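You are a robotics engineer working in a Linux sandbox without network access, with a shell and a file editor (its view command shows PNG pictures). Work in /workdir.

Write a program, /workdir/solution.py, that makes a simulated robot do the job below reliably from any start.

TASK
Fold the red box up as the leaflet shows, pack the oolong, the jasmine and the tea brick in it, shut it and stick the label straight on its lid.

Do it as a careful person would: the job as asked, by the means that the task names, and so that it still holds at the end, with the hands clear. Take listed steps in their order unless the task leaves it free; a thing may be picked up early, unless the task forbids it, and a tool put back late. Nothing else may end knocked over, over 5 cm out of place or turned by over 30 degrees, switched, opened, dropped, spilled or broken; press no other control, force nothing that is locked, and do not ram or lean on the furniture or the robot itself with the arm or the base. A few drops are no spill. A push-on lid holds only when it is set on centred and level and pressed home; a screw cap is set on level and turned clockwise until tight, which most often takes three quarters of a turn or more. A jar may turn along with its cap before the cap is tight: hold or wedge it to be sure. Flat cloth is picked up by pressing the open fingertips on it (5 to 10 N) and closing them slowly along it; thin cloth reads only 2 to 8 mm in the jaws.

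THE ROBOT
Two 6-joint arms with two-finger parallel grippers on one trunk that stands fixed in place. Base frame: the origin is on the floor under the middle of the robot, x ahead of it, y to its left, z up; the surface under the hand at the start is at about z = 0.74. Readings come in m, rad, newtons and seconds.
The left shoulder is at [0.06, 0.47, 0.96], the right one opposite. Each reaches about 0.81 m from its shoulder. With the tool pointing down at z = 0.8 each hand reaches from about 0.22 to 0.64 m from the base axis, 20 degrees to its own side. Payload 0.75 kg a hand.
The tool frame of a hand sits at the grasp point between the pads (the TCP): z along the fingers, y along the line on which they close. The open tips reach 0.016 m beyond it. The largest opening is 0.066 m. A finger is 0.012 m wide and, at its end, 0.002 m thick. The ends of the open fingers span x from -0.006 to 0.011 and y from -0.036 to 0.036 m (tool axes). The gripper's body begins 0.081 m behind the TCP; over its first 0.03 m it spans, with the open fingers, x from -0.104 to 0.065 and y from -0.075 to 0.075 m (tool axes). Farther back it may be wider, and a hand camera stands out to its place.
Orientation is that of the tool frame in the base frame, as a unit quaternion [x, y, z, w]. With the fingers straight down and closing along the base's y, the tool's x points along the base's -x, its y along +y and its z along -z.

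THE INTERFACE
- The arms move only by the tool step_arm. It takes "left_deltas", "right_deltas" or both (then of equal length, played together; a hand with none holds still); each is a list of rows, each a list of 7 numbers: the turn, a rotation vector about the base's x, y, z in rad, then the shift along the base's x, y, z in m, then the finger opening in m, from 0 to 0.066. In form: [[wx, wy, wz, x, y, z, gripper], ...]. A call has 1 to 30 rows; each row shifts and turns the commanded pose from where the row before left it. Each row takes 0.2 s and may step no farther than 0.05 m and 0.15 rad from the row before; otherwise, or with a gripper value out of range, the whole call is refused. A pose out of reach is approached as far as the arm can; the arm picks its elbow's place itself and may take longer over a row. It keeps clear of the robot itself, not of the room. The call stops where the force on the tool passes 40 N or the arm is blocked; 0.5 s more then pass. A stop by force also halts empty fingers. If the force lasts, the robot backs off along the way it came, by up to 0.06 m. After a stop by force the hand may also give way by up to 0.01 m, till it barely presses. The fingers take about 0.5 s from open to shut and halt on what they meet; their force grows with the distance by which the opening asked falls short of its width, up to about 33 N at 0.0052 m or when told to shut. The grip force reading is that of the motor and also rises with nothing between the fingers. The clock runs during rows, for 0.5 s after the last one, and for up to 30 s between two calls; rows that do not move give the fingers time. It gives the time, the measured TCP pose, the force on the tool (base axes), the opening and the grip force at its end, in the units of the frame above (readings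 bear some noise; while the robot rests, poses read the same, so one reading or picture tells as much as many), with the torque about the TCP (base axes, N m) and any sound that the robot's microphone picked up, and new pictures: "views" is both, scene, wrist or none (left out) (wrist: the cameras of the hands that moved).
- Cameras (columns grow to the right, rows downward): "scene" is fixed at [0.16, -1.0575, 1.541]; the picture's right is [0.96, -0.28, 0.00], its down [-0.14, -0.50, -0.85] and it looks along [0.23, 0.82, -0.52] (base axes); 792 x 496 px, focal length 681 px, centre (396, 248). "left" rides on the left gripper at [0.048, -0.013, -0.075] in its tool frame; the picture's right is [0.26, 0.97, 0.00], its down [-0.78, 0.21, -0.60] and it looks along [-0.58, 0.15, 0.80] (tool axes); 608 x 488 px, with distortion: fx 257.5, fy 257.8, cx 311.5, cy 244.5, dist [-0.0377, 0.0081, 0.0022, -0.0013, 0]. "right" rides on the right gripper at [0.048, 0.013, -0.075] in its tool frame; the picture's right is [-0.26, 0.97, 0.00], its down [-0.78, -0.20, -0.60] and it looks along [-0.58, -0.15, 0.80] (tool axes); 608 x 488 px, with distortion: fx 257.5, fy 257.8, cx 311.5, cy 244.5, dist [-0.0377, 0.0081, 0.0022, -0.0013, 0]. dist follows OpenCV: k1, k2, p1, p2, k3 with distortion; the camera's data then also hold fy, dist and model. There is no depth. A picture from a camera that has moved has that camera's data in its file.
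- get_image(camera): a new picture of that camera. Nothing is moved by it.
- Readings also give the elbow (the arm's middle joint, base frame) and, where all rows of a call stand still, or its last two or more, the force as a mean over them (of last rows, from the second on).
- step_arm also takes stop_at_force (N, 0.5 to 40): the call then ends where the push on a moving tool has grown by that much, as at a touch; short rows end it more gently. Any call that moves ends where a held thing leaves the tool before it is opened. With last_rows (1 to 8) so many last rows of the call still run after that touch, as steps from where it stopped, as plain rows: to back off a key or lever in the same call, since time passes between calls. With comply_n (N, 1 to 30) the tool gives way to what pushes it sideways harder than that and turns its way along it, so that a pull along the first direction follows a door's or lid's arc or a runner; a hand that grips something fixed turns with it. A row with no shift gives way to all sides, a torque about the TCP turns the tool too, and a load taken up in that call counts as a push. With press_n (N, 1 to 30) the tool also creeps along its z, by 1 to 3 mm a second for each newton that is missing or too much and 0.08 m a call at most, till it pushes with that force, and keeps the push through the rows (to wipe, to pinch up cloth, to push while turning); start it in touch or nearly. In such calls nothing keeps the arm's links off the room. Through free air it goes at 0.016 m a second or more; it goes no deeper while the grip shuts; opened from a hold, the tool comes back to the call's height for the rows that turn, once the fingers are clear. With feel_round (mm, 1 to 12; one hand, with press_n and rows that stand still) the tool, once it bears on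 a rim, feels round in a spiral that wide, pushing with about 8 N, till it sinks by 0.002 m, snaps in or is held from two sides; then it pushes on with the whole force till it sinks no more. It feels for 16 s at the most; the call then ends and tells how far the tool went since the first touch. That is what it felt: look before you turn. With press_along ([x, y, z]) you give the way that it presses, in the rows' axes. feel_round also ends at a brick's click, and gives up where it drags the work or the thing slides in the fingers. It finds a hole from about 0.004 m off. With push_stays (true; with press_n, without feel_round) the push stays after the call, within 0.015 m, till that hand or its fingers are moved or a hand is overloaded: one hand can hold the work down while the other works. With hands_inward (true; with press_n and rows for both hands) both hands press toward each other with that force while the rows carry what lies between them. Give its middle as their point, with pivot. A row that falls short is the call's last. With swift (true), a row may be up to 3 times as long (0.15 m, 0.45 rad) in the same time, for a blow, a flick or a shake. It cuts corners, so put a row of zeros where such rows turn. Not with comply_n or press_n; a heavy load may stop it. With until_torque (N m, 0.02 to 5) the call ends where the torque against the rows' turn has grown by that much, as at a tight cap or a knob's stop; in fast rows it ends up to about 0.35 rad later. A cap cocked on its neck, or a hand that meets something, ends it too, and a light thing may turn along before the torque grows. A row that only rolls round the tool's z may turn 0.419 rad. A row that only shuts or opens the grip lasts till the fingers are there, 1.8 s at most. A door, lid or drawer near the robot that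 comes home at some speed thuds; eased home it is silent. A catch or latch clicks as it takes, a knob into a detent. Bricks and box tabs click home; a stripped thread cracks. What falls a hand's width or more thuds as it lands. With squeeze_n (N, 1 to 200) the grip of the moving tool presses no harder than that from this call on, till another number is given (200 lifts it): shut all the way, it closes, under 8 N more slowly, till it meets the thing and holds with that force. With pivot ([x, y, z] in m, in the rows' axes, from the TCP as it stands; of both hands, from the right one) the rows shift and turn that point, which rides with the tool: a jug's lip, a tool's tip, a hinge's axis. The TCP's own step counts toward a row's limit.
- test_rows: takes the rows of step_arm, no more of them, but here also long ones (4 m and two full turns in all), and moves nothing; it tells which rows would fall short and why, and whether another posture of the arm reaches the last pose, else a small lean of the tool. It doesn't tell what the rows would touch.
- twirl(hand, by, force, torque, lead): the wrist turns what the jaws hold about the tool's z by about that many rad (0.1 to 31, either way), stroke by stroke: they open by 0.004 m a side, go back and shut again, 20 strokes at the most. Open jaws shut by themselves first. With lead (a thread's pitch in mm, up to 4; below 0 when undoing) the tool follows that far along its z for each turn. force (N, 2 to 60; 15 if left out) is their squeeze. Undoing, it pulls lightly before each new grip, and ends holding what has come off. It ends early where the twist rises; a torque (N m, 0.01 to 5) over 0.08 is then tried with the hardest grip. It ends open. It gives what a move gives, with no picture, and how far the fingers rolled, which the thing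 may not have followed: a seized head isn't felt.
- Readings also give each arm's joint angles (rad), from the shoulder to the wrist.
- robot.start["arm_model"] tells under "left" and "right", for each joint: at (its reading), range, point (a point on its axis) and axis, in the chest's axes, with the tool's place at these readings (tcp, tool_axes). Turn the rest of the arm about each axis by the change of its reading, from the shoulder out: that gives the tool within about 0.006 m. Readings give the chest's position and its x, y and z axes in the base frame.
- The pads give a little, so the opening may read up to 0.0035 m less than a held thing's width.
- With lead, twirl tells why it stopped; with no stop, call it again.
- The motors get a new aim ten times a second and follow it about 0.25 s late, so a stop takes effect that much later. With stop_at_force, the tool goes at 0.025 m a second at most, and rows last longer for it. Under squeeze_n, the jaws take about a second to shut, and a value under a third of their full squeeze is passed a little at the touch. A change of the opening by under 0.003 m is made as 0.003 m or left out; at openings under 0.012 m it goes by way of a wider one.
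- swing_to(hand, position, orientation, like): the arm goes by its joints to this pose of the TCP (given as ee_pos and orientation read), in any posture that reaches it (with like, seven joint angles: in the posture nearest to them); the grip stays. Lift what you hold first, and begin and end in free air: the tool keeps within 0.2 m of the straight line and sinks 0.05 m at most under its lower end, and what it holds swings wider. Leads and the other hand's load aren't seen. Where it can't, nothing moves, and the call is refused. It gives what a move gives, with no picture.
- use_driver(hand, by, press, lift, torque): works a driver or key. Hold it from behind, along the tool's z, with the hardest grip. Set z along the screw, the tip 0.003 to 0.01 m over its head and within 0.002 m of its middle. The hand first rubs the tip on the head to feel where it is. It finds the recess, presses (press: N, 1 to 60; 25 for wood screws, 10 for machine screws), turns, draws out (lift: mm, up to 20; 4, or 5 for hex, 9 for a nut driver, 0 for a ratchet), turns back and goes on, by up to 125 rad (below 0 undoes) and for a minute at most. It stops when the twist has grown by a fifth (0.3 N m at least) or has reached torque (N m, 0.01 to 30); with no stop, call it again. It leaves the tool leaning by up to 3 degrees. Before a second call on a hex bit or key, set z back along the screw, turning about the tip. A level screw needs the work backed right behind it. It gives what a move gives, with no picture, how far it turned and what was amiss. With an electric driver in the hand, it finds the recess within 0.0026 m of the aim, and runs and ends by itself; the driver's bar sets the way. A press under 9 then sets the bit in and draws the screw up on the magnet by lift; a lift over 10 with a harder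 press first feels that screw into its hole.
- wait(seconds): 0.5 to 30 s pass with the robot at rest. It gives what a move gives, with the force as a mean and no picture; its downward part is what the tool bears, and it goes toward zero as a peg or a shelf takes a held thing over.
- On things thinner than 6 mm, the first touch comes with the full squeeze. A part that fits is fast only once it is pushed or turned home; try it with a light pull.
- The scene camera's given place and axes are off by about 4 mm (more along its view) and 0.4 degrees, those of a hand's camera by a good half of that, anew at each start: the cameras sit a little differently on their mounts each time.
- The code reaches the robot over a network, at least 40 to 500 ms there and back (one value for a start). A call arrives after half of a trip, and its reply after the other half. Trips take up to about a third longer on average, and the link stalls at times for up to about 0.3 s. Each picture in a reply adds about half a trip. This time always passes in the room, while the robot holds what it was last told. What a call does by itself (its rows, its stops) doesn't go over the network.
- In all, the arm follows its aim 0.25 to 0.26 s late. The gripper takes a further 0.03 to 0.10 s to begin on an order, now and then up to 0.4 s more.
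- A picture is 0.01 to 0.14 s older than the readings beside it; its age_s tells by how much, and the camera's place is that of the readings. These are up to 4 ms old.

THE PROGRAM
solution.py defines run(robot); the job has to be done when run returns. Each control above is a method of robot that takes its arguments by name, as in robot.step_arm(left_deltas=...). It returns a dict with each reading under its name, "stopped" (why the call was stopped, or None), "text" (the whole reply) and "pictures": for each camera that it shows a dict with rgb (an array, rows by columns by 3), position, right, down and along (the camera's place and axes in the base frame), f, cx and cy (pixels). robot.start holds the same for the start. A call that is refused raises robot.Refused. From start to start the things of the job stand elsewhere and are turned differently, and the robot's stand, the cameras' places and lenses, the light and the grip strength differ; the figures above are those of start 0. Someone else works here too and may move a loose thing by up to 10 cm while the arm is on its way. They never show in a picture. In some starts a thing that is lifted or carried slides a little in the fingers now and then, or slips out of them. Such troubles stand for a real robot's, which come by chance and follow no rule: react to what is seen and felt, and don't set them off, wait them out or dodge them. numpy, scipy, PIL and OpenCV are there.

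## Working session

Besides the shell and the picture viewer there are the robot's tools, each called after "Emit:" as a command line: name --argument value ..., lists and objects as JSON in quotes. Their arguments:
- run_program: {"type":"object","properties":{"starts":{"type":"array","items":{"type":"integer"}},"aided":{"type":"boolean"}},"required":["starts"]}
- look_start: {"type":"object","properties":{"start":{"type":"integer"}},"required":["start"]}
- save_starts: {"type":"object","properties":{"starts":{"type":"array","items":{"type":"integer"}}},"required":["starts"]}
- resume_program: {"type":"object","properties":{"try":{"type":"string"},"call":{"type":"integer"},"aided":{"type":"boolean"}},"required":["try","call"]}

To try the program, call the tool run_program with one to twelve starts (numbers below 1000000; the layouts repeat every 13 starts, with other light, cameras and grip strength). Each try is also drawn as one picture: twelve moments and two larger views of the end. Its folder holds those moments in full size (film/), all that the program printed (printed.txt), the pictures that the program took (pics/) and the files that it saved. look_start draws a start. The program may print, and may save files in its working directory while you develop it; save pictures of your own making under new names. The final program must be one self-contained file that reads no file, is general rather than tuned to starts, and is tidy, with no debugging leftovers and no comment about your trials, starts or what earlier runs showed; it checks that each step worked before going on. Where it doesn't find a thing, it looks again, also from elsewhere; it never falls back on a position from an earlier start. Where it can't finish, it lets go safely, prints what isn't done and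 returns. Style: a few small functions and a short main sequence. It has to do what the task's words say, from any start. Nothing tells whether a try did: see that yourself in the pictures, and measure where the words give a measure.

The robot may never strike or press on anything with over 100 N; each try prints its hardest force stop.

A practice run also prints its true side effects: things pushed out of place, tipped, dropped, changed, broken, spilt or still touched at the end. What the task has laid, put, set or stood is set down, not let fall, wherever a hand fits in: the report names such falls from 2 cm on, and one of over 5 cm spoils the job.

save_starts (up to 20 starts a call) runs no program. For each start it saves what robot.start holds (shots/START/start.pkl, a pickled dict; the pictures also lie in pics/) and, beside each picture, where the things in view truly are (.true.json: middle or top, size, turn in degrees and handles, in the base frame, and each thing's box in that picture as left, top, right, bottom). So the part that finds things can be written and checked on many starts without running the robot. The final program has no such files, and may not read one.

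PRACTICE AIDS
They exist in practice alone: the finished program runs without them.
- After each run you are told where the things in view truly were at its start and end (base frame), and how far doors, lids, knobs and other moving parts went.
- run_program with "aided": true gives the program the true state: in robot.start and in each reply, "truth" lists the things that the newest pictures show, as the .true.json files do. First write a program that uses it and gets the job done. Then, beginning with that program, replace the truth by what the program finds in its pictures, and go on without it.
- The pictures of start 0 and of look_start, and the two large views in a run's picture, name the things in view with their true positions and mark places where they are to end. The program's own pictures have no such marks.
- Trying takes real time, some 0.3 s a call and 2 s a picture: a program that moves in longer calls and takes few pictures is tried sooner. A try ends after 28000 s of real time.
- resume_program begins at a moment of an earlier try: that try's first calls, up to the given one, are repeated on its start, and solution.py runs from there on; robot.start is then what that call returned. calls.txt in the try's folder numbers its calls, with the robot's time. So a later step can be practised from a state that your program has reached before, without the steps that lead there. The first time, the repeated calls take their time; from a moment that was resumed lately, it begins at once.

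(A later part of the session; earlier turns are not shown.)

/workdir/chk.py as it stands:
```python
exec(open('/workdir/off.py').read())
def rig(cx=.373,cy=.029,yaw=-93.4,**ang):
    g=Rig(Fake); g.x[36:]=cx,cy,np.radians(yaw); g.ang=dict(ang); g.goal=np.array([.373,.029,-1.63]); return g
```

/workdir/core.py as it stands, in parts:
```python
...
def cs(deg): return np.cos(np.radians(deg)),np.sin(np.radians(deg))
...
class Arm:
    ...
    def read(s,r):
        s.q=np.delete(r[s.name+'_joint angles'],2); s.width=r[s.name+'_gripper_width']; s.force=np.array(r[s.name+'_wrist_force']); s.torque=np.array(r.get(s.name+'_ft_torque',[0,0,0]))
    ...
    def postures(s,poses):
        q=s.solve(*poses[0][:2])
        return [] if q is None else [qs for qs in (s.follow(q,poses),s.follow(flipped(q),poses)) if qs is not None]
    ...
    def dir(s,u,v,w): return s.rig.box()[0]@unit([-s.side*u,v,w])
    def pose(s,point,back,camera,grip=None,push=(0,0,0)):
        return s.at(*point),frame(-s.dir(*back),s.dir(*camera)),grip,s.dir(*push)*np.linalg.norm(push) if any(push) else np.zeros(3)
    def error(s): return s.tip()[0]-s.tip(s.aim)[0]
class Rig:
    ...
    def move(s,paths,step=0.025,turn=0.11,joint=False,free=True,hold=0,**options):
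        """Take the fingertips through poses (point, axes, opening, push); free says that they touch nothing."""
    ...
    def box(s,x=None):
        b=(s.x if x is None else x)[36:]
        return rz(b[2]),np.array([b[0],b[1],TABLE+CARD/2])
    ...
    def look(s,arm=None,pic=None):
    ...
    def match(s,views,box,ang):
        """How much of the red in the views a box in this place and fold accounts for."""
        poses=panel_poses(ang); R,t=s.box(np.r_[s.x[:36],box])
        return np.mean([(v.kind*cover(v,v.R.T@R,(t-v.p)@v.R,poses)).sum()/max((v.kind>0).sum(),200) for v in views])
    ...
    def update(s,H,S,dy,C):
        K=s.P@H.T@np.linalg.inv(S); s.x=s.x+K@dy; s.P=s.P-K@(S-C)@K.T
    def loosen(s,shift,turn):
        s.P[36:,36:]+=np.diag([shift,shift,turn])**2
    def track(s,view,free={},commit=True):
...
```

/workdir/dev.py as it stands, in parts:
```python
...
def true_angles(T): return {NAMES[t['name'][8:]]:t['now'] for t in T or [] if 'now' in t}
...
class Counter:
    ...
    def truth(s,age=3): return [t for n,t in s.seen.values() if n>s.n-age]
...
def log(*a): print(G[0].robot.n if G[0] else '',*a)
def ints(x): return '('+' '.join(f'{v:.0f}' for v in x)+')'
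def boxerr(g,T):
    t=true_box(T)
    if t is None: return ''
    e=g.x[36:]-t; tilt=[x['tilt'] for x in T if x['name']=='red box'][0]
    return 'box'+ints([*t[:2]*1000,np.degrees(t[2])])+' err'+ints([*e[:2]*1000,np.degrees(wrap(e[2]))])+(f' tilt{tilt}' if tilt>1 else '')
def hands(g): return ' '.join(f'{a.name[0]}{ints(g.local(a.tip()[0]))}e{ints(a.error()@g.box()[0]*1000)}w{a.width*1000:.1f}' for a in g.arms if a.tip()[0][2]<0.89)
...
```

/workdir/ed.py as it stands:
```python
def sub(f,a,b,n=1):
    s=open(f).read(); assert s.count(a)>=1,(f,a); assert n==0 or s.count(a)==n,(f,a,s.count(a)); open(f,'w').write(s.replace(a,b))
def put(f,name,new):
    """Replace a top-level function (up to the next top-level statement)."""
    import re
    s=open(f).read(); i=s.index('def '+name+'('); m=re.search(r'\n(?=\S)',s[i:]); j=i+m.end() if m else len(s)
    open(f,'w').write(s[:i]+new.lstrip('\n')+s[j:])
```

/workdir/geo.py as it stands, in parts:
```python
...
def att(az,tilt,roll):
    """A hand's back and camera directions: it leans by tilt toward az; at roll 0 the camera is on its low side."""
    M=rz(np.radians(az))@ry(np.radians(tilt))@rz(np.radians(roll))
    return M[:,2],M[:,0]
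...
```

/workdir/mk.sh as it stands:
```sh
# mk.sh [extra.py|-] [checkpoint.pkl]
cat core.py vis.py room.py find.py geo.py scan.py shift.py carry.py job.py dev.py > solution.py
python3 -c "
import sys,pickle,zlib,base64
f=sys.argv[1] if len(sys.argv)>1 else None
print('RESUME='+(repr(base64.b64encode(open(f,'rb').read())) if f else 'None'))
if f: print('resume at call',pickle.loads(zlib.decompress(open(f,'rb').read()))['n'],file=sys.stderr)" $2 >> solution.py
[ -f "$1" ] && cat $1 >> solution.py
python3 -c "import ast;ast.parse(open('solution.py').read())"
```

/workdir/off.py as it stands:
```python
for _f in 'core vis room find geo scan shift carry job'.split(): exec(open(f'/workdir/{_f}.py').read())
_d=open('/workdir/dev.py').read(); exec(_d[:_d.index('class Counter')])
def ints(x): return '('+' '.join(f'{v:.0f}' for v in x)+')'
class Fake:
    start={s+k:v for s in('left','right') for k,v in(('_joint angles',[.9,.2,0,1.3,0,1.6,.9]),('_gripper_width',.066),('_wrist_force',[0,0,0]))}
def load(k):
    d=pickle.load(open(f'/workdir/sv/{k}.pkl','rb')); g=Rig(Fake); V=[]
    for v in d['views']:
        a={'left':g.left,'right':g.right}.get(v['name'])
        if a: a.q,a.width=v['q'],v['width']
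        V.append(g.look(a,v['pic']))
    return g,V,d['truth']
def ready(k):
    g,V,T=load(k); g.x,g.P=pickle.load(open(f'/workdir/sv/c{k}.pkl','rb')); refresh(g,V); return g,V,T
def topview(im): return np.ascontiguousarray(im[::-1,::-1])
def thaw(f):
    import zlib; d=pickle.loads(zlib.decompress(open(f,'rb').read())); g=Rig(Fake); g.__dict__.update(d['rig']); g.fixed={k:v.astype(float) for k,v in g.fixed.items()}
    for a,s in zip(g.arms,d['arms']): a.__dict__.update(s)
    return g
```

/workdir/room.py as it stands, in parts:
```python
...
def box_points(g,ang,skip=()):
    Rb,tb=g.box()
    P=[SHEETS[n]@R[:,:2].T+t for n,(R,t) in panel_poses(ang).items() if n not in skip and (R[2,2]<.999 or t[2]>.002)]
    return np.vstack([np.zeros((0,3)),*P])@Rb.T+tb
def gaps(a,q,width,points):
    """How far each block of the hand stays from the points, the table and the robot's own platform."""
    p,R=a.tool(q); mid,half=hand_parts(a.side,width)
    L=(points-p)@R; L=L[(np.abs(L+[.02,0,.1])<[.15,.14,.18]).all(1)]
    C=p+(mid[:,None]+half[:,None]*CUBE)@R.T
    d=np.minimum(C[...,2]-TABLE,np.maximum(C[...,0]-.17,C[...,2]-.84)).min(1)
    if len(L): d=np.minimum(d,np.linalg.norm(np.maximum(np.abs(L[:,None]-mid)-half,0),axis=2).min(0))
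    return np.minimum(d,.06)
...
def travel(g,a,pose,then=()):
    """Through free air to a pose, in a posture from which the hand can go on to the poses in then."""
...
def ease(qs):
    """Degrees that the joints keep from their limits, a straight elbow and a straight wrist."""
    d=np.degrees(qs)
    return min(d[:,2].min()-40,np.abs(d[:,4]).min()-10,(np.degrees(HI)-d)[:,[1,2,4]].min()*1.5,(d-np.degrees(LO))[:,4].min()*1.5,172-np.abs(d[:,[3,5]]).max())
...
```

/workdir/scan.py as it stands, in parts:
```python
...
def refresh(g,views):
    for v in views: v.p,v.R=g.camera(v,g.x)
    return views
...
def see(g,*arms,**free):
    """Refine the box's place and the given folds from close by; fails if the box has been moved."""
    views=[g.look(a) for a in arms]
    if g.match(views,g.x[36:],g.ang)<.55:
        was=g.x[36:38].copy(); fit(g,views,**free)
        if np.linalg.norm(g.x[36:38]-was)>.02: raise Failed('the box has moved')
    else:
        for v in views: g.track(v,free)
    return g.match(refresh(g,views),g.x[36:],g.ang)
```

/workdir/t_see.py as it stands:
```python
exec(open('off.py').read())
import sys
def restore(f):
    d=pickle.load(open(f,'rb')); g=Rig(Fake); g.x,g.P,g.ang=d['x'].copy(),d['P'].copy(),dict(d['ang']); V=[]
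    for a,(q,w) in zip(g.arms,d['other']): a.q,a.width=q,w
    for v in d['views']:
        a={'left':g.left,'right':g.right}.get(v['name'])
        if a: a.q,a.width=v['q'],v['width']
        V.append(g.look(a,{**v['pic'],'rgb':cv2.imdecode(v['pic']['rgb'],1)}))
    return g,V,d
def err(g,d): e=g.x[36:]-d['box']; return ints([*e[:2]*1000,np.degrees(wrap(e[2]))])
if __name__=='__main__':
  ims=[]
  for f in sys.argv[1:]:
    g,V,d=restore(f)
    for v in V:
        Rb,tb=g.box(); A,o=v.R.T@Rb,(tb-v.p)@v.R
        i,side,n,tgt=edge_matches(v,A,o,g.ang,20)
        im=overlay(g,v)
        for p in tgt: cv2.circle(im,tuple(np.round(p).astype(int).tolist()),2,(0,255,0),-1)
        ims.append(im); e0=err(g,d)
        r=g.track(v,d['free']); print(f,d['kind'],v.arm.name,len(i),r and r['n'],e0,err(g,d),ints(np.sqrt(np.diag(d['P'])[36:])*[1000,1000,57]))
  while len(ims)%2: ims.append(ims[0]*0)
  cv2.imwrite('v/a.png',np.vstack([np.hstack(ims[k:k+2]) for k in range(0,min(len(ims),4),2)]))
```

View /workdir/v/a.png

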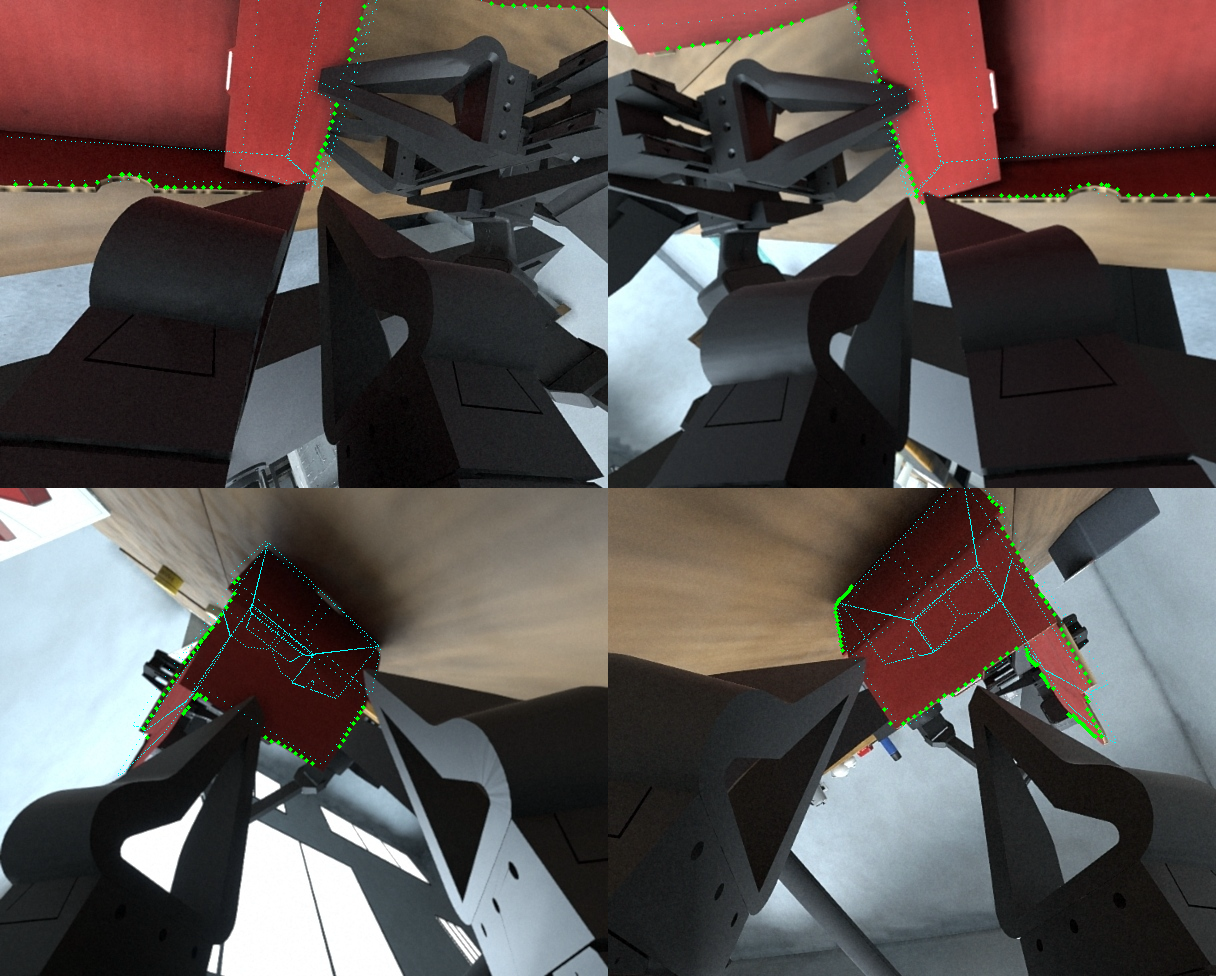

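```bash
cd /workdir && cat > t.py <<'EOF'
exec(open('t_see.py').read().split("if __name__")[0])
import glob
for f in sorted(glob.glob('runs/074_start28/d*.pkl')):
    out=[]
    for L in ((0,0),(.003,.012),(.006,.025)):
        g,V,d=restore(f)
        if d['kind']!='see': break
        g.loosen(*L); e0=err(g,d)
        for v in V: r=g.track(v,d['free'])
        out.append(f"n{r and r['n']} {err(g,d)} m{g.match(refresh(g,V),g.x[36:],g.ang):.2f}")
    if out: print(f[-8:-4],e0,*out,sep=' | ')
EOF
python3 t.py
```

```text
0335 | (4 1 0) | n151 (4 1 0) m0.75 | n195 (2 3 1) m0.76 | n195 (2 5 1) m0.77
0340 | (4 0 0) | n73 (0 2 -0) m0.95 | n72 (0 3 -0) m0.95 | n72 (0 3 -0) m0.95
0353 | (3 1 1) | n40 (0 1 1) m0.85 | n37 (-0 1 1) m0.86 | n42 (-1 1 1) m0.87
0362 | (0 -5 2) | n15 (1 -4 2) m0.94 | n15 (1 -4 2) m0.94 | n29 (1 3 2) m0.96
0389 | (6 1 1) | n124 (5 1 1) m0.93 | n125 (4 1 1) m0.93 | n133 (3 0 1) m0.93
0403 | (5 2 0) | n144 (5 2 0) m0.75 | n219 (4 2 -1) m0.78 | n227 (5 1 -1) m0.79
0411 | (6 3 0) | n71 (4 3 1) m0.96 | n70 (4 3 1) m0.96 | n71 (4 3 1) m0.96
0425 | (4 5 -0) | n78 (2 4 -0) m0.91 | n85 (1 2 -1) m0.92 | n84 (0 2 -1) m0.93
0436 | (3 8 -1) | n15 (4 8 -1) m0.88 | n34 (4 3 -1) m0.89 | n40 (4 1 -1) m0.89
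0463 | (4 2 1) | n94 (4 2 1) m0.92 | n142 (8 2 1) m0.91 | n157 (9 2 0) m0.90
```

```bash
cd /workdir && python3 - <<'EOF'
exec(open('ed.py').read())
sub('scan.py',"    views=[g.look(a) for a in arms]\n    if g.match","    views=[g.look(a) for a in arms]; g.loosen(.005,.02)\n    if g.match")
EOF
cat > e.py <<'EOF'
def st(g,tag):
    g.look(g.left); T=g.robot.truth(1); A=true_angles(T)
    log(tag,*[f'{A.get(k,np.nan):.0f}' for k in ('outerR','topR','innerR','front')],boxerr(g,T),hands(g),ints(g.left.force),ints(g.right.force))
def poke_pose(a,u,z,push=(0,0,0)):
    c,s=cs(31)
    return a.pose((3*c-u,-14,z-3*s),(s,-.11,c),(0,1,0),.006,push)
def fork_pose(a,u,z,lean=66,push=(0,0,0),width=44,roll=36):
    (c,s),(cr,sr)=cs(lean),cs(roll); low,v=np.array([c,0,-s]),np.array([0,1.,0])
    return a.pose(np.array([u,-8,z])-(cr*low-sr*v)*width/2,(s,0,c),cr*v+sr*low,width/1000,push)
@trial
def run(g,L,R):
    a,b=R,L
    g.move({b:poke_pose(b,76,16),a:fork_pose(a,94,18,push=(-1,0,-15))},free=False,step=.002); st(g,'start')
    for k in range(1,9):
        g.move({b:poke_pose(b,76,16+5*k),a:fork_pose(a,94,18,push=(-1,0,-min(15+k,21)))},free=False,step=.002); st(g,f'up{5*k}')
    g.move({b:poke_pose(b,56,60)},free=False,step=.002); st(g,'back')
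EOF
sh mk.sh e.py runs/068_start28/ck_end.pkl
```

```text
resume at call 385
```

Emit:
resume_program --try "runs/068_start28" --call 385 --aided true

```text
start 28: the program ran to its end; ended at 862 s after 22 calls; force stops 1, the hardest at 40 N; side effects: gift box right roll is still touched; gift box right inner is still touched; gift box right dust is still touched; picture: runs/075_start28/film.png
truly, at the start (base frame, m): red box middle [0.394, 0.049, 0.741], turned -100.0 degrees; oolong middle [0.266, 0.235, 0.758], turned 122.0 degrees; red box inside top [0.398, 0.048, 0.743], turned -100.0 degrees; jasmine middle [0.618, 0.382, 0.758], turned 112.0 degrees; tea brick middle [0.508, 0.286, 0.751], turned 75.0 degrees; label middle [0.549, -0.314, 0.815], turned -105.0 degrees; red box right outer wall middle [0.374, -0.069, 0.741], turned to -0.0 degrees (shut 90.0, open 0.0); red box right front ear middle [0.3, -0.049, 0.741], turned to -0.0 degrees (shut 90.0, open 0.0); red box right wall top middle [0.369, -0.097, 0.741], turned to -0.0 degrees (shut 90.0, open 0.0); red box right inner wall middle [0.364, -0.125, 0.741], turned to 0.0 degrees (shut 90.0, open 0.0); red box left inner wall middle [0.424, 0.222, 0.741], turned to 0.0 degrees (shut 90.0, open 0.0); red box right back ear middle [0.449, -0.075, 0.741], turned to 0.0 degrees (shut 90.0, open 0.0); red box front wall middle [0.318, 0.062, 0.741], turned to 0.0 degrees (shut 90.0, open 0.0); red box left wall top middle [0.419, 0.194, 0.741], turned to -0.0 degrees (shut 90.0, open 0.0); red box left outer wall middle [0.414, 0.166, 0.741], turned to -0.0 degrees (shut 90.0, open 0.0); red box left front ear middle [0.338, 0.172, 0.741], turned to -0.0 degrees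 (shut 90.0, open 0.0)
truly, at the end (base frame, m): red box middle [0.359, 0.045, 0.744], turned -103.0 degrees; oolong middle [0.322, 0.454, 0.758], turned 117.0 degrees; red box inside top [0.363, 0.044, 0.745], turned -103.0 degrees; jasmine middle [0.618, 0.382, 0.758], turned 112.0 degrees; tea brick middle [0.516, 0.422, 0.751], turned 59.0 degrees; label middle [0.549, -0.314, 0.815], turned -105.0 degrees; red box right wall top middle [0.339, -0.044, 0.793], turned to 95.5 degrees (shut 90.0, open 0.0); red box right inner wall middle [0.34, -0.04, 0.768], turned to 83.7 degrees (shut 90.0, open 0.0); red box right outer wall middle [0.338, -0.047, 0.768], turned to 89.5 degrees (shut 90.0, open 0.0); red box right back ear middle [0.369, -0.05, 0.767], turned to 89.4 degrees (shut 90.0, open 0.0); red box right lid wing middle [0.396, -0.069, 0.843], turned to -5.4 degrees (shut 90.0, open 0.0); red box front wall middle [0.308, 0.056, 0.77], turned to 88.0 degrees (shut 90.0, open 0.0); red box back wall middle [0.411, 0.032, 0.769], turned to 87.3 degrees (shut 90.0, open 0.0); red box lid middle [0.417, 0.029, 0.844], turned to -2.5 degrees (shut 90.0, open 0.0); red box left front ear middle [0.35, 0.136, 0.771], turned to 98.5 degrees (shut 90.0, open 0.0); red box tuck flap middle [0.424, 0.026, 0.915], turned to -0.0 degrees (shut 90.0, open 0.0)
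truly, parts that move: red box right outer wall turns from 90 (shut) to 0 (open) degrees: -0 at the start, -0 to 89.5 on the way, 89.5 at the end; red box right front ear turns from 90 (shut) to 0 (open) degrees: -0 at the start, -0 to 89.4 on the way, 89.4 at the end; red box right wall top turns from 90 (shut) to 0 (open) degrees: -0 at the start, -0 to 95.8 on the way, 95.5 at the end; red box right inner wall turns from 90 (shut) to 0 (open) degrees: 0 at the start, 0 to 96.8 on the way, 83.7 at the end; red box left inner wall turns from 90 (shut) to 0 (open) degrees: 0 at the start, 0 to 0 on the way, 0 at the end; red box right back ear turns from 90 (shut) to 0 (open) degrees: 0 at the start, 0 to 89.4 on the way, 89.4 at the end; red box front wall turns from 90 (shut) to 0 (open) degrees: 0 at the start, 0 to 88.1 on the way, 88 at the end; red box left wall top turns from 90 (shut) to 0 (open) degrees: -0 at the start, -0 to -0 on the way, -0 at the end
387 start 90 96 85 88 box(363 41 -101) err(3 -5 7) tilt2 l(71 -16 12)e(-3 -2 -2)w6.1 r(84 -1 33)e(-3 -6 -1)w47.3 (-9 17 5) (9 8 21)
389 up5 90 96 85 88 box(362 41 -100) err(4 -5 6) tilt2 l(71 -16 13)e(-2 -2 -7)w6.7 r(85 -1 33)e(-2 -6 -1)w47.8 (2 -4 -13) (3 8 23)
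391 up10 90 96 84 88 box(362 41 -100) err(4 -5 6) tilt2 l(71 -16 13)e(-2 -2 -12)w6.7 r(86 -2 32)e(-1 -7 -2)w47.6 (10 -14 -18) (4 8 23)
393 up15 89 96 84 88 box(362 41 -101) err(4 -5 7) tilt2 l(70 -17 13)e(-3 -3 -16)w7.2 r(85 -3 33)e(-2 -8 -1)w48.1 (12 -19 -19) (5 8 24)
395 up20 89 96 83 88 box(362 42 -102) err(4 -6 8) tilt2 l(68 -18 12)e(-5 -4 -22)w7.8 r(85 -4 33)e(-2 -9 -2)w48.7 (10 -18 -22) (3 11 27)
397 up25 89 96 83 88 box(361 43 -102) err(5 -7 8) tilt2 l(67 -19 12)e(-6 -5 -27)w8.1 r(85 -6 32)e(-2 -11 -2)w48.7 (10 -18 -25) (2 11 26)
399 up30 89 96 83 88 box(360 43 -102) err(6 -7 8) l(66 -21 12)e(-7 -7 -32)w8.1 r(84 -7 32)e(-3 -12 -2)w48.7 (9 -20 -26) (5 13 26)
401 up35 89 96 83 88 box(360 44 -103) err(6 -8 9) tilt2 l(66 -22 13)e(-7 -8 -36)w7.5 r(84 -9 32)e(-3 -14 -2)w49.0 (9 -20 -28) (3 11 28)
403 up40 89 96 83 88 box(359 44 -103) err(7 -8 9) tilt3 l(65 -23 13)e(-9 -9 -41)w7.5 r(84 -9 32)e(-3 -14 -2)w49.0 (11 -22 -31) (2 12 30)
404 STOPPED stopped in row 2 (left hand): the force on the tool passed its limit at 40 N (the readings are from after the 
404 FAILED in move from run : stopped in row 2 (left hand): the force on the tool passed its limit at 40 N (the readings l(66 -24 13)e(0 0 0)w7.2 r(83 -9 34)e(0 0 0)w44.7
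404 GAVE UP Failed('stopped in row 2 (left hand): the force on the tool passed its limit at 40 N (the readings are from after the stop); the commanded pose is now ['run:1290', 'run:1327', 'move:163']
404 DONE
407 END back=87 bearL=92 bearR=89 fearL=98 front=88 innerR=84 lid=-2 outerR=90 topR=96 tuck=-0 wingR=-5 box(359 45 -103) err(7 -9 9)
407 END oolon(-390 -128 18 -140 0) jasmi(-387 177 18 -145 0) tea b(-403 68 11 162 0) label(307 266 75 -2 0)
```

```bash
cd /workdir && grep -h "commanded pose" -r runs/075_start28/ --include=*.txt | head -2; cat > e.py <<'EOF'
def st(g,tag):
    g.look(g.left); T=g.robot.truth(1); A=true_angles(T)
    log(tag,*[f'{A.get(k,np.nan):.0f}' for k in ('outerR','topR','innerR')],boxerr(g,T),hands(g))
def fork_pose(a,u,z,lean=66,push=(0,0,0),width=44,roll=36):
    (c,s),(cr,sr)=cs(lean),cs(roll); low,v=np.array([c,0,-s]),np.array([0,1.,0])
    return a.pose(np.array([u,-8,z])-(cr*low-sr*v)*width/2,(s,0,c),cr*v+sr*low,width/1000,push)
@trial
def run(g,L,R):
    a,b=R,L
    g.move({b:poke_pose(b,60,18),a:fork_pose(a,93,18,push=(-2,0,-12))},free=False,step=.002); st(g,'start')
    for push in (2,5,9):
        g.move({b:[poke_pose(b,72,16),poke_pose(b,78,16,push)],a:fork_pose(a,93,18,push=(-1-push,0,-12))},free=False,step=.002,hold=2); st(g,f'push{push}')
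        g.move({b:poke_pose(b,58,18),a:fork_pose(a,93,18,push=(-1,0,-12))},free=False,step=.002); st(g,'back')
EOF
sh mk.sh e.py runs/069_start28/ck_end.pkl
```

```text
404 GAVE UP Failed('stopped in row 2 (left hand): the force on the tool passed its limit at 40 N (the readings are from after the stop); the commanded pose is now ['run:1290', 'run:1327', 'move:163']resume at call 387
```

Emit:
resume_program --try "runs/069_start28" --call 387 --aided true

```text
start 28: the program ran to its end; ended at 875 s after 14 calls; force stops 1, the hardest at 40 N; side effects: gift box right side is still touched; gift box right roll is still touched; gift box right inner is still touched; gift box front is still touched; picture: runs/076_start28/film.png
truly, at the start (base frame, m): red box middle [0.394, 0.049, 0.741], turned -100.0 degrees; oolong middle [0.266, 0.235, 0.758], turned 122.0 degrees; red box inside top [0.398, 0.048, 0.743], turned -100.0 degrees; jasmine middle [0.618, 0.382, 0.758], turned 112.0 degrees; tea brick middle [0.508, 0.286, 0.751], turned 75.0 degrees; label middle [0.549, -0.314, 0.815], turned -105.0 degrees; red box right outer wall middle [0.374, -0.069, 0.741], turned to -0.0 degrees (shut 90.0, open 0.0); red box right front ear middle [0.3, -0.049, 0.741], turned to -0.0 degrees (shut 90.0, open 0.0); red box right wall top middle [0.369, -0.097, 0.741], turned to -0.0 degrees (shut 90.0, open 0.0); red box right inner wall middle [0.364, -0.125, 0.741], turned to 0.0 degrees (shut 90.0, open 0.0); red box left inner wall middle [0.424, 0.222, 0.741], turned to 0.0 degrees (shut 90.0, open 0.0); red box right back ear middle [0.449, -0.075, 0.741], turned to 0.0 degrees (shut 90.0, open 0.0); red box front wall middle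 [0.318, 0.062, 0.741], turned to 0.0 degrees (shut 90.0, open 0.0); red box left wall top middle [0.419, 0.194, 0.741], turned to -0.0 degrees (shut 90.0, open 0.0); red box left outer wall middle [0.414, 0.166, 0.741], turned to -0.0 degrees (shut 90.0, open 0.0); red box left front ear middle [0.338, 0.172, 0.741], turned to -0.0 degrees (shut 90.0, open 0.0)
truly, at the end (base frame, m): red box middle [0.374, 0.041, 0.743], turned -105.0 degrees; oolong middle [0.322, 0.454, 0.758], turned 117.0 degrees; red box inside top [0.378, 0.04, 0.745], turned -105.0 degrees; jasmine middle [0.618, 0.382, 0.758], turned 112.0 degrees; tea brick middle [0.516, 0.422, 0.751], turned 59.0 degrees; label middle [0.549, -0.314, 0.815], turned -105.0 degrees; red box right front ear middle [0.321, -0.039, 0.767], turned to 89.4 degrees (shut 90.0, open 0.0); red box right wall top middle [0.351, -0.047, 0.792], turned to 92.6 degrees (shut 90.0, open 0.0); red box right outer wall middle [0.35, -0.05, 0.767], turned to 89.5 degrees (shut 90.0, open 0.0); red box right inner wall middle [0.352, -0.044, 0.768], turned to 87.5 degrees (shut 90.0, open 0.0); red box right back ear middle [0.38, -0.055, 0.766], turned to 89.4 degrees (shut 90.0, open 0.0); red box front wall middle [0.323, 0.054, 0.768], turned to 87.4 degrees (shut 90.0, open 0.0); red box right lid wing middle [0.402, -0.072, 0.843], turned to -1.5 degrees (shut 90.0, open 0.0); red box back wall middle [0.424, 0.027, 0.769], turned to 88.1 degrees (shut 90.0, open 0.0); red box lid middle [0.427, 0.025, 0.844], turned to -1.0 degrees (shut 90.0, open 0.0); red box left front ear middle [0.366, 0.132, 0.77], turned to 98.4 degrees (shut 90.0, open 0.0)
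truly, parts that move: red box right outer wall turns from 90 (shut) to 0 (open) degrees: -0 at the start, -0 to 89.5 on the way, 89.5 at the end; red box right front ear turns from 90 (shut) to 0 (open) degrees: -0 at the start, -0 to 89.4 on the way, 89.4 at the end; red box right wall top turns from 90 (shut) to 0 (open) degrees: -0 at the start, -0 to 95.3 on the way, 92.6 at the end; red box right inner wall turns from 90 (shut) to 0 (open) degrees: 0 at the start, 0 to 87.5 on the way, 87.5 at the end; red box left inner wall turns from 90 (shut) to 0 (open) degrees: 0 at the start, 0 to 0 on the way, 0 at the end; red box right back ear turns from 90 (shut) to 0 (open) degrees: 0 at the start, 0 to 89.4 on the way, 89.4 at the end; red box front wall turns from 90 (shut) to 0 (open) degrees: 0 at the start, 0 to 87.9 on the way, 87.4 at the end; red box left wall top turns from 90 (shut) to 0 (open) degrees: -0 at the start, -0 to -0 on the way, -0 at the end
389 start 89 95 85 box(366 37 -101) err(-0 -1 7) l(56 -25 20)e(-1 2 4)w7.0 r(86 0 34)e(0 -5 -1)w45.2
391 push2 90 95 85 box(363 38 -101) err(3 -2 7) l(73 -28 18)e(-3 -1 4)w5.2 r(85 -2 34)e(-1 -6 -1)w45.5
393 back 89 95 84 box(359 44 -105) err(7 -8 11) l(63 -37 18)e(8 -10 2)w8.1 r(80 -12 34)e(-6 -17 -0)w45.5
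395 push5 90 94 86 box(369 39 -102) err(-3 -3 8) l(72 -23 19)e(-3 4 5)w4.1 r(82 -9 33)e(-4 -14 -2)w45.2
397 back 89 92 87 box(367 43 -107) err(-1 -7 13) l(62 -31 18)e(7 -4 1)w7.8 r(78 -19 32)e(-7 -24 -3)w46.4
398 STOPPED stopped in row 12 (left hand): the force on the tool passed its limit at 40 N (the readings are from after the
398 FAILED in move from run : stopped in row 12 (left hand): the force on the tool passed its limit at 40 N (the reading l(68 -23 19)e(0 0 0)w2.9 r(77 -16 33)e(0 0 0)w44.4
398 GAVE UP Failed('stopped in row 12 (left hand): the force on the tool passed its limit at 40 N (the readings are from after the stop) (hand on the other arm);  ['run:1290', 'run:1323', 'move:163']
398 DONE
401 END back=88 bearR=89 fearL=98 fearR=89 front=87 innerR=88 lid=-1 outerR=90 topR=93 wingR=-2 box(374 41 -105) err(-8 -5 11)
401 END oolon(-385 -157 18 -138 0) jasmi(-393 147 18 -143 0) tea b(-405 39 11 164 0) label(298 261 75 0 0)
```

```bash
cd /workdir
cat > t.py <<'EOF'
exec(open('chk.py').read())
def poke2(a,u,z,v,tilt,az,roll):
    back,cam=att(az,tilt,roll); y=np.cross(back,cam); y*=-np.sign(y[0])
    return a.pose(np.array([-u,v,z])-y*3,back,cam,.006)
def fork2(a,u,z,v,lean=66,width=44,roll=36):
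    (c,s),(cr,sr)=cs(lean),cs(roll); low,V=np.array([c,0,-s]),np.array([0,1.,0])
    return a.pose(np.array([u,v,z])-(cr*low-sr*V)*width/2,(s,0,c),cr*V+sr*low,width/1000)
G=[]
for side in 'RL':
  g=rig(.368,.033,-94.3,back=87,front=86,**{'outer'+side:90,'top'+side:60,'inner'+side:115,'fearR':90,'bearR':90,'fearL':90,'bearL':90})
  if side=='L': g.ang.update(outerR=90,topR=90,innerR=90)
  G.append((g,g.left if side=='R' else g.right,box_points(g,g.ang)))
for tilt in (28,38,45,52):
  best=[]
  for v in (-12,-18,-24):
    for az in (-15,-8,0,8):
      for roll in (60,75,90,105,120):
        r=[]
        for g,b,pts in G:
            Q=poke2(b,83,18,v,tilt,az,roll); o=b.postures([poke2(b,57,72,v,tilt,az,roll),Q])
            if not o: r.append((-50,0,0)); continue
            qs=max(o,key=ease); d=gaps(b,qs[-1],.006,pts[np.abs((pts-Q[0])[:,:2]@g.box()[0][:2,0])>.012])*1000
            r.append((d[:4].min(),d[4:10].min(),ease(qs)))
        r=np.min(r,0); best.append((round(min(r[0],r[1]+2,r[2]+4)),ints(r),v,az,roll))
  print(tilt,*sorted(best,reverse=True)[:4])
EOF
python3 t.py
```

```text
28 (10, '(16 8 16)', -24, 0, 90) (10, '(15 8 17)', -12, -15, 105) (10, '(13 8 18)', -18, -15, 105) (10, '(12 8 15)', -18, 0, 90)
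38 (13, '(13 12 13)', -18, -8, 105) (13, '(13 11 18)', -24, 0, 105) (12, '(14 10 13)', -18, -8, 120) (12, '(12 13 18)', -18, 0, 90)
45 (12, '(12 10 12)', -24, 0, 105) (11, '(11 13 13)', -18, 0, 90) (10, '(11 15 6)', -12, -8, 105) (9, '(9 10 5)', -18, -8, 105)
52 (7, '(7 12 13)', -18, 0, 90) (5, '(5 15 13)', -12, 0, 90) (4, '(4 7 12)', -24, 0, 90) (4, '(4 15 19)', -24, 8, 90)
```

```bash
cd /workdir && cat > e.py <<'EOF'
def st(g,tag):
    g.look(g.left); T=g.robot.truth(1); A=true_angles(T)
    log(tag,*[f'{A.get(k,np.nan):.0f}' for k in ('outerR','topR','innerR')],boxerr(g,T),hands(g))
def poke(a,u,z,tilt,push=0.,v=-18):
    c,s=cs(tilt)
    return a.pose((3*c-u,v,z-3*s),(s,0,c),(0,1,0),.006,(-push,0,0))
@trial
def run(g,L,R):
    a,b=R,L
    travel(g,a,fork_pose(a,130,36),[fork_pose(a,94,20)]); see(g,a)
    g.move({a:[fork_pose(a,96,34),fork_pose(a,94,22,push=(-1,0,-4)),fork_pose(a,94,18,push=(-1,0,-10))]},free=False,step=.006)
    F=lambda push:(*f[:3],f[3]+a.dir(-1,0,0)*push); f=fork_pose(a,94,18,push=(-1,0,-10))
    travel(g,b,poke(b,57,100,45),[poke(b,80,18,45)]); see(g,b); g.move({b:poke(b,62,18,45)},step=.01); st(g,'start')
    for tilt,pushes in ((45,(2,5,8)),(36,(3,7)),(28,(3,7))):
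      for push in pushes:
        g.move({b:[poke(b,76,17,tilt),poke(b,83,17,tilt,push)],a:F(push)},free=False,step=.002,hold=2); st(g,f't{tilt} push{push}')
        g.move({b:poke(b,64,18,tilt),a:F(0)},free=False,step=.002); st(g,'back')
        if b.width>.0074 or b.error()@b.dir(-1,0,0)>.006: return
EOF
sh mk.sh e.py runs/074_start28/ck_end.pkl
```

```text
resume at call 476
```

Emit:
resume_program --try "runs/074_start28" --call 476 --aided true

```text
start 28: the program ran to its end; ended at 1111 s after 37 calls; force stops 1, the hardest at 40 N; side effects: gift box right side is still touched; gift box right roll is still touched; picture: runs/077_start28/film.png
truly, at the start (base frame, m): red box middle [0.394, 0.049, 0.741], turned -100.0 degrees; oolong middle [0.266, 0.235, 0.758], turned 122.0 degrees; red box inside top [0.398, 0.048, 0.743], turned -100.0 degrees; jasmine middle [0.618, 0.382, 0.758], turned 112.0 degrees; tea brick middle [0.508, 0.286, 0.751], turned 75.0 degrees; label middle [0.549, -0.314, 0.815], turned -105.0 degrees; red box right outer wall middle [0.374, -0.069, 0.741], turned to -0.0 degrees (shut 90.0, open 0.0); red box right front ear middle [0.3, -0.049, 0.741], turned to -0.0 degrees (shut 90.0, open 0.0); red box right wall top middle [0.369, -0.097, 0.741], turned to -0.0 degrees (shut 90.0, open 0.0); red box right inner wall middle [0.364, -0.125, 0.741], turned to 0.0 degrees (shut 90.0, open 0.0); red box left inner wall middle [0.424, 0.222, 0.741], turned to 0.0 degrees (shut 90.0, open 0.0); red box right back ear middle [0.449, -0.075, 0.741], turned to 0.0 degrees (shut 90.0, open 0.0); red box front wall middle [0.318, 0.062, 0.741], turned to 0.0 degrees (shut 90.0, open 0.0); red box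 left wall top middle [0.419, 0.194, 0.741], turned to -0.0 degrees (shut 90.0, open 0.0); red box left outer wall middle [0.414, 0.166, 0.741], turned to -0.0 degrees (shut 90.0, open 0.0); red box left front ear middle [0.338, 0.172, 0.741], turned to -0.0 degrees (shut 90.0, open 0.0)
truly, at the end (base frame, m): red box middle [0.377, 0.028, 0.741], turned -109.0 degrees; oolong middle [0.322, 0.454, 0.758], turned 117.0 degrees; red box inside top [0.381, 0.027, 0.743], turned -109.0 degrees; jasmine middle [0.618, 0.382, 0.758], turned 112.0 degrees; tea brick middle [0.516, 0.422, 0.751], turned 59.0 degrees; label middle [0.549, -0.314, 0.815], turned -105.0 degrees; red box right wall top middle [0.347, -0.057, 0.792], turned to 95.0 degrees (shut 90.0, open 0.0); red box right outer wall middle [0.346, -0.06, 0.767], turned to 89.5 degrees (shut 90.0, open 0.0); red box right inner wall middle [0.348, -0.053, 0.767], turned to 84.2 degrees (shut 90.0, open 0.0); red box right back ear middle [0.374, -0.067, 0.766], turned to 89.4 degrees (shut 90.0, open 0.0); red box front wall middle [0.328, 0.045, 0.767], turned to 89.4 degrees (shut 90.0, open 0.0); red box right lid wing middle [0.391, -0.084, 0.843], turned to 0.5 degrees (shut 90.0, open 0.0); red box back wall middle [0.425, 0.011, 0.767], turned to 90.2 degrees (shut 90.0, open 0.0); red box lid middle [0.425, 0.011, 0.842], turned to 0.1 degrees (shut 90.0, open 0.0); red box left inner wall middle [0.406, 0.109, 0.767], turned to 86.2 degrees (shut 90.0, open 0.0); red box left wall top middle [0.407, 0.113, 0.792], turned to 93.0 degrees (shut 90.0, open 0.0)
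truly, parts that move: red box right outer wall turns from 90 (shut) to 0 (open) degrees: -0 at the start, -0 to 90.6 on the way, 89.5 at the end; red box right front ear turns from 90 (shut) to 0 (open) degrees: -0 at the start, -0 to 93.1 on the way, 89.4 at the end; red box right wall top turns from 90 (shut) to 0 (open) degrees: -0 at the start, -0.9 to 95.8 on the way, 95 at the end; red box right inner wall turns from 90 (shut) to 0 (open) degrees: 0 at the start, 0 to 129.1 on the way, 84.2 at the end; red box left inner wall turns from 90 (shut) to 0 (open) degrees: 0 at the start, 0 to 129.8 on the way, 86.2 at the end; red box right back ear turns from 90 (shut) to 0 (open) degrees: 0 at the start, 0 to 93.1 on the way, 89.4 at the end; red box front wall turns from 90 (shut) to 0 (open) degrees: 0 at the start, 0 to 90.1 on the way, 89.4 at the end; red box left wall top turns from 90 (shut) to 0 (open) degrees: -0 at the start, -0.6 to 95.8 on the way, 93 at the end
485 start 90 95 86 box(367 35 -95) err(5 3 0) l(61 -18 15)e(1 0 -0)w6.4 r(94 -12 36)e(2 -2 2)w47.0
487 t45 push2 90 95 86 box(367 35 -95) err(5 3 0) l(81 -18 16)e(0 -0 1)w5.5 r(92 -13 35)e(0 -3 1)w46.7
489 back 90 95 85 box(367 35 -95) err(5 3 0) l(62 -20 14)e(0 -2 -2)w6.4 r(93 -13 36)e(1 -3 1)w47.3
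491 t45 push5 90 95 86 box(367 35 -101) err(5 3 6) l(81 -17 16)e(-0 1 1)w4.6 r(88 -22 34)e(-4 -12 -0)w45.8
493 back 90 95 85 box(366 33 -101) err(6 5 6) l(62 -18 15)e(-0 -0 -1)w6.4 r(91 -23 33)e(-1 -12 -1)w46.7
495 t45 push8 90 93 87 box(369 37 -105) err(3 1 10) l(78 -15 17)e(-3 3 2)w3.5 r(83 -29 36)e(-10 -18 1)w45.2
497 back 90 95 85 box(363 32 -104) err(9 6 9) l(61 -17 15)e(-1 1 -1)w6.4 r(89 -30 31)e(-3 -19 -3)w47.0
499 t36 push3 89 95 85 box(371 32 -105) err(1 6 10) tilt3 l(79 -16 17)e(-2 2 1)w4.6 r(90 -24 32)e(-2 -13 -3)w45.2
501 back 90 95 85 box(370 30 -104) err(2 8 9) tilt2 l(61 -17 16)e(-0 1 -0)w6.4 r(92 -24 31)e(-0 -13 -3)w47.0
503 t36 push7 89 94 85 box(374 32 -107) err(-2 6 12) l(80 -13 17)e(-1 5 2)w2.6 r(87 -25 33)e(-5 -14 -1)w44.1
505 back 90 95 84 box(370 30 -105) err(2 8 10) l(61 -17 14)e(-0 1 -2)w6.4 r(90 -25 31)e(-2 -14 -3)w46.4
507 t28 push3 90 95 84 box(377 29 -107) err(-5 9 12) tilt2 l(76 -16 16)e(-4 2 0)w3.5 r(91 -20 32)e(-1 -9 -2)w44.9
509 back 89 95 84 box(377 28 -107) err(-5 10 12) tilt2 l(62 -16 16)e(0 2 -0)w6.1 r(93 -20 31)e(1 -9 -3)w46.7
510 STOPPED stopped in row 13 (left hand): the force on the tool passed its limit at 40 N (the readings are from after the
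510 FAILED in move from run : stopped in row 13 (left hand): the force on the tool passed its limit at 40 N (the reading l(76 -13 17)e(0 0 0)w1.7 r(89 -24 32)e(0 0 0)w44.9
510 GAVE UP Failed('stopped in row 13 (left hand): the force on the tool passed its limit at 40 N (the readings are from after the stop) (hand on the other arm);  ['run:1290', 'run:1327', 'move:163']
510 DONE
513 END back=90 bearR=89 fearR=89 front=89 innerL=86 innerR=84 lid=0 outerR=90 topL=93 topR=95 wingR=0 box(377 28 -109) err(-5 10 14)
513 END oolon(-385 -191 18 -134 0) jasmi(-413 113 18 -139 0) tea b(-418 3 11 168 0) label(267 274 75 4 0)
```

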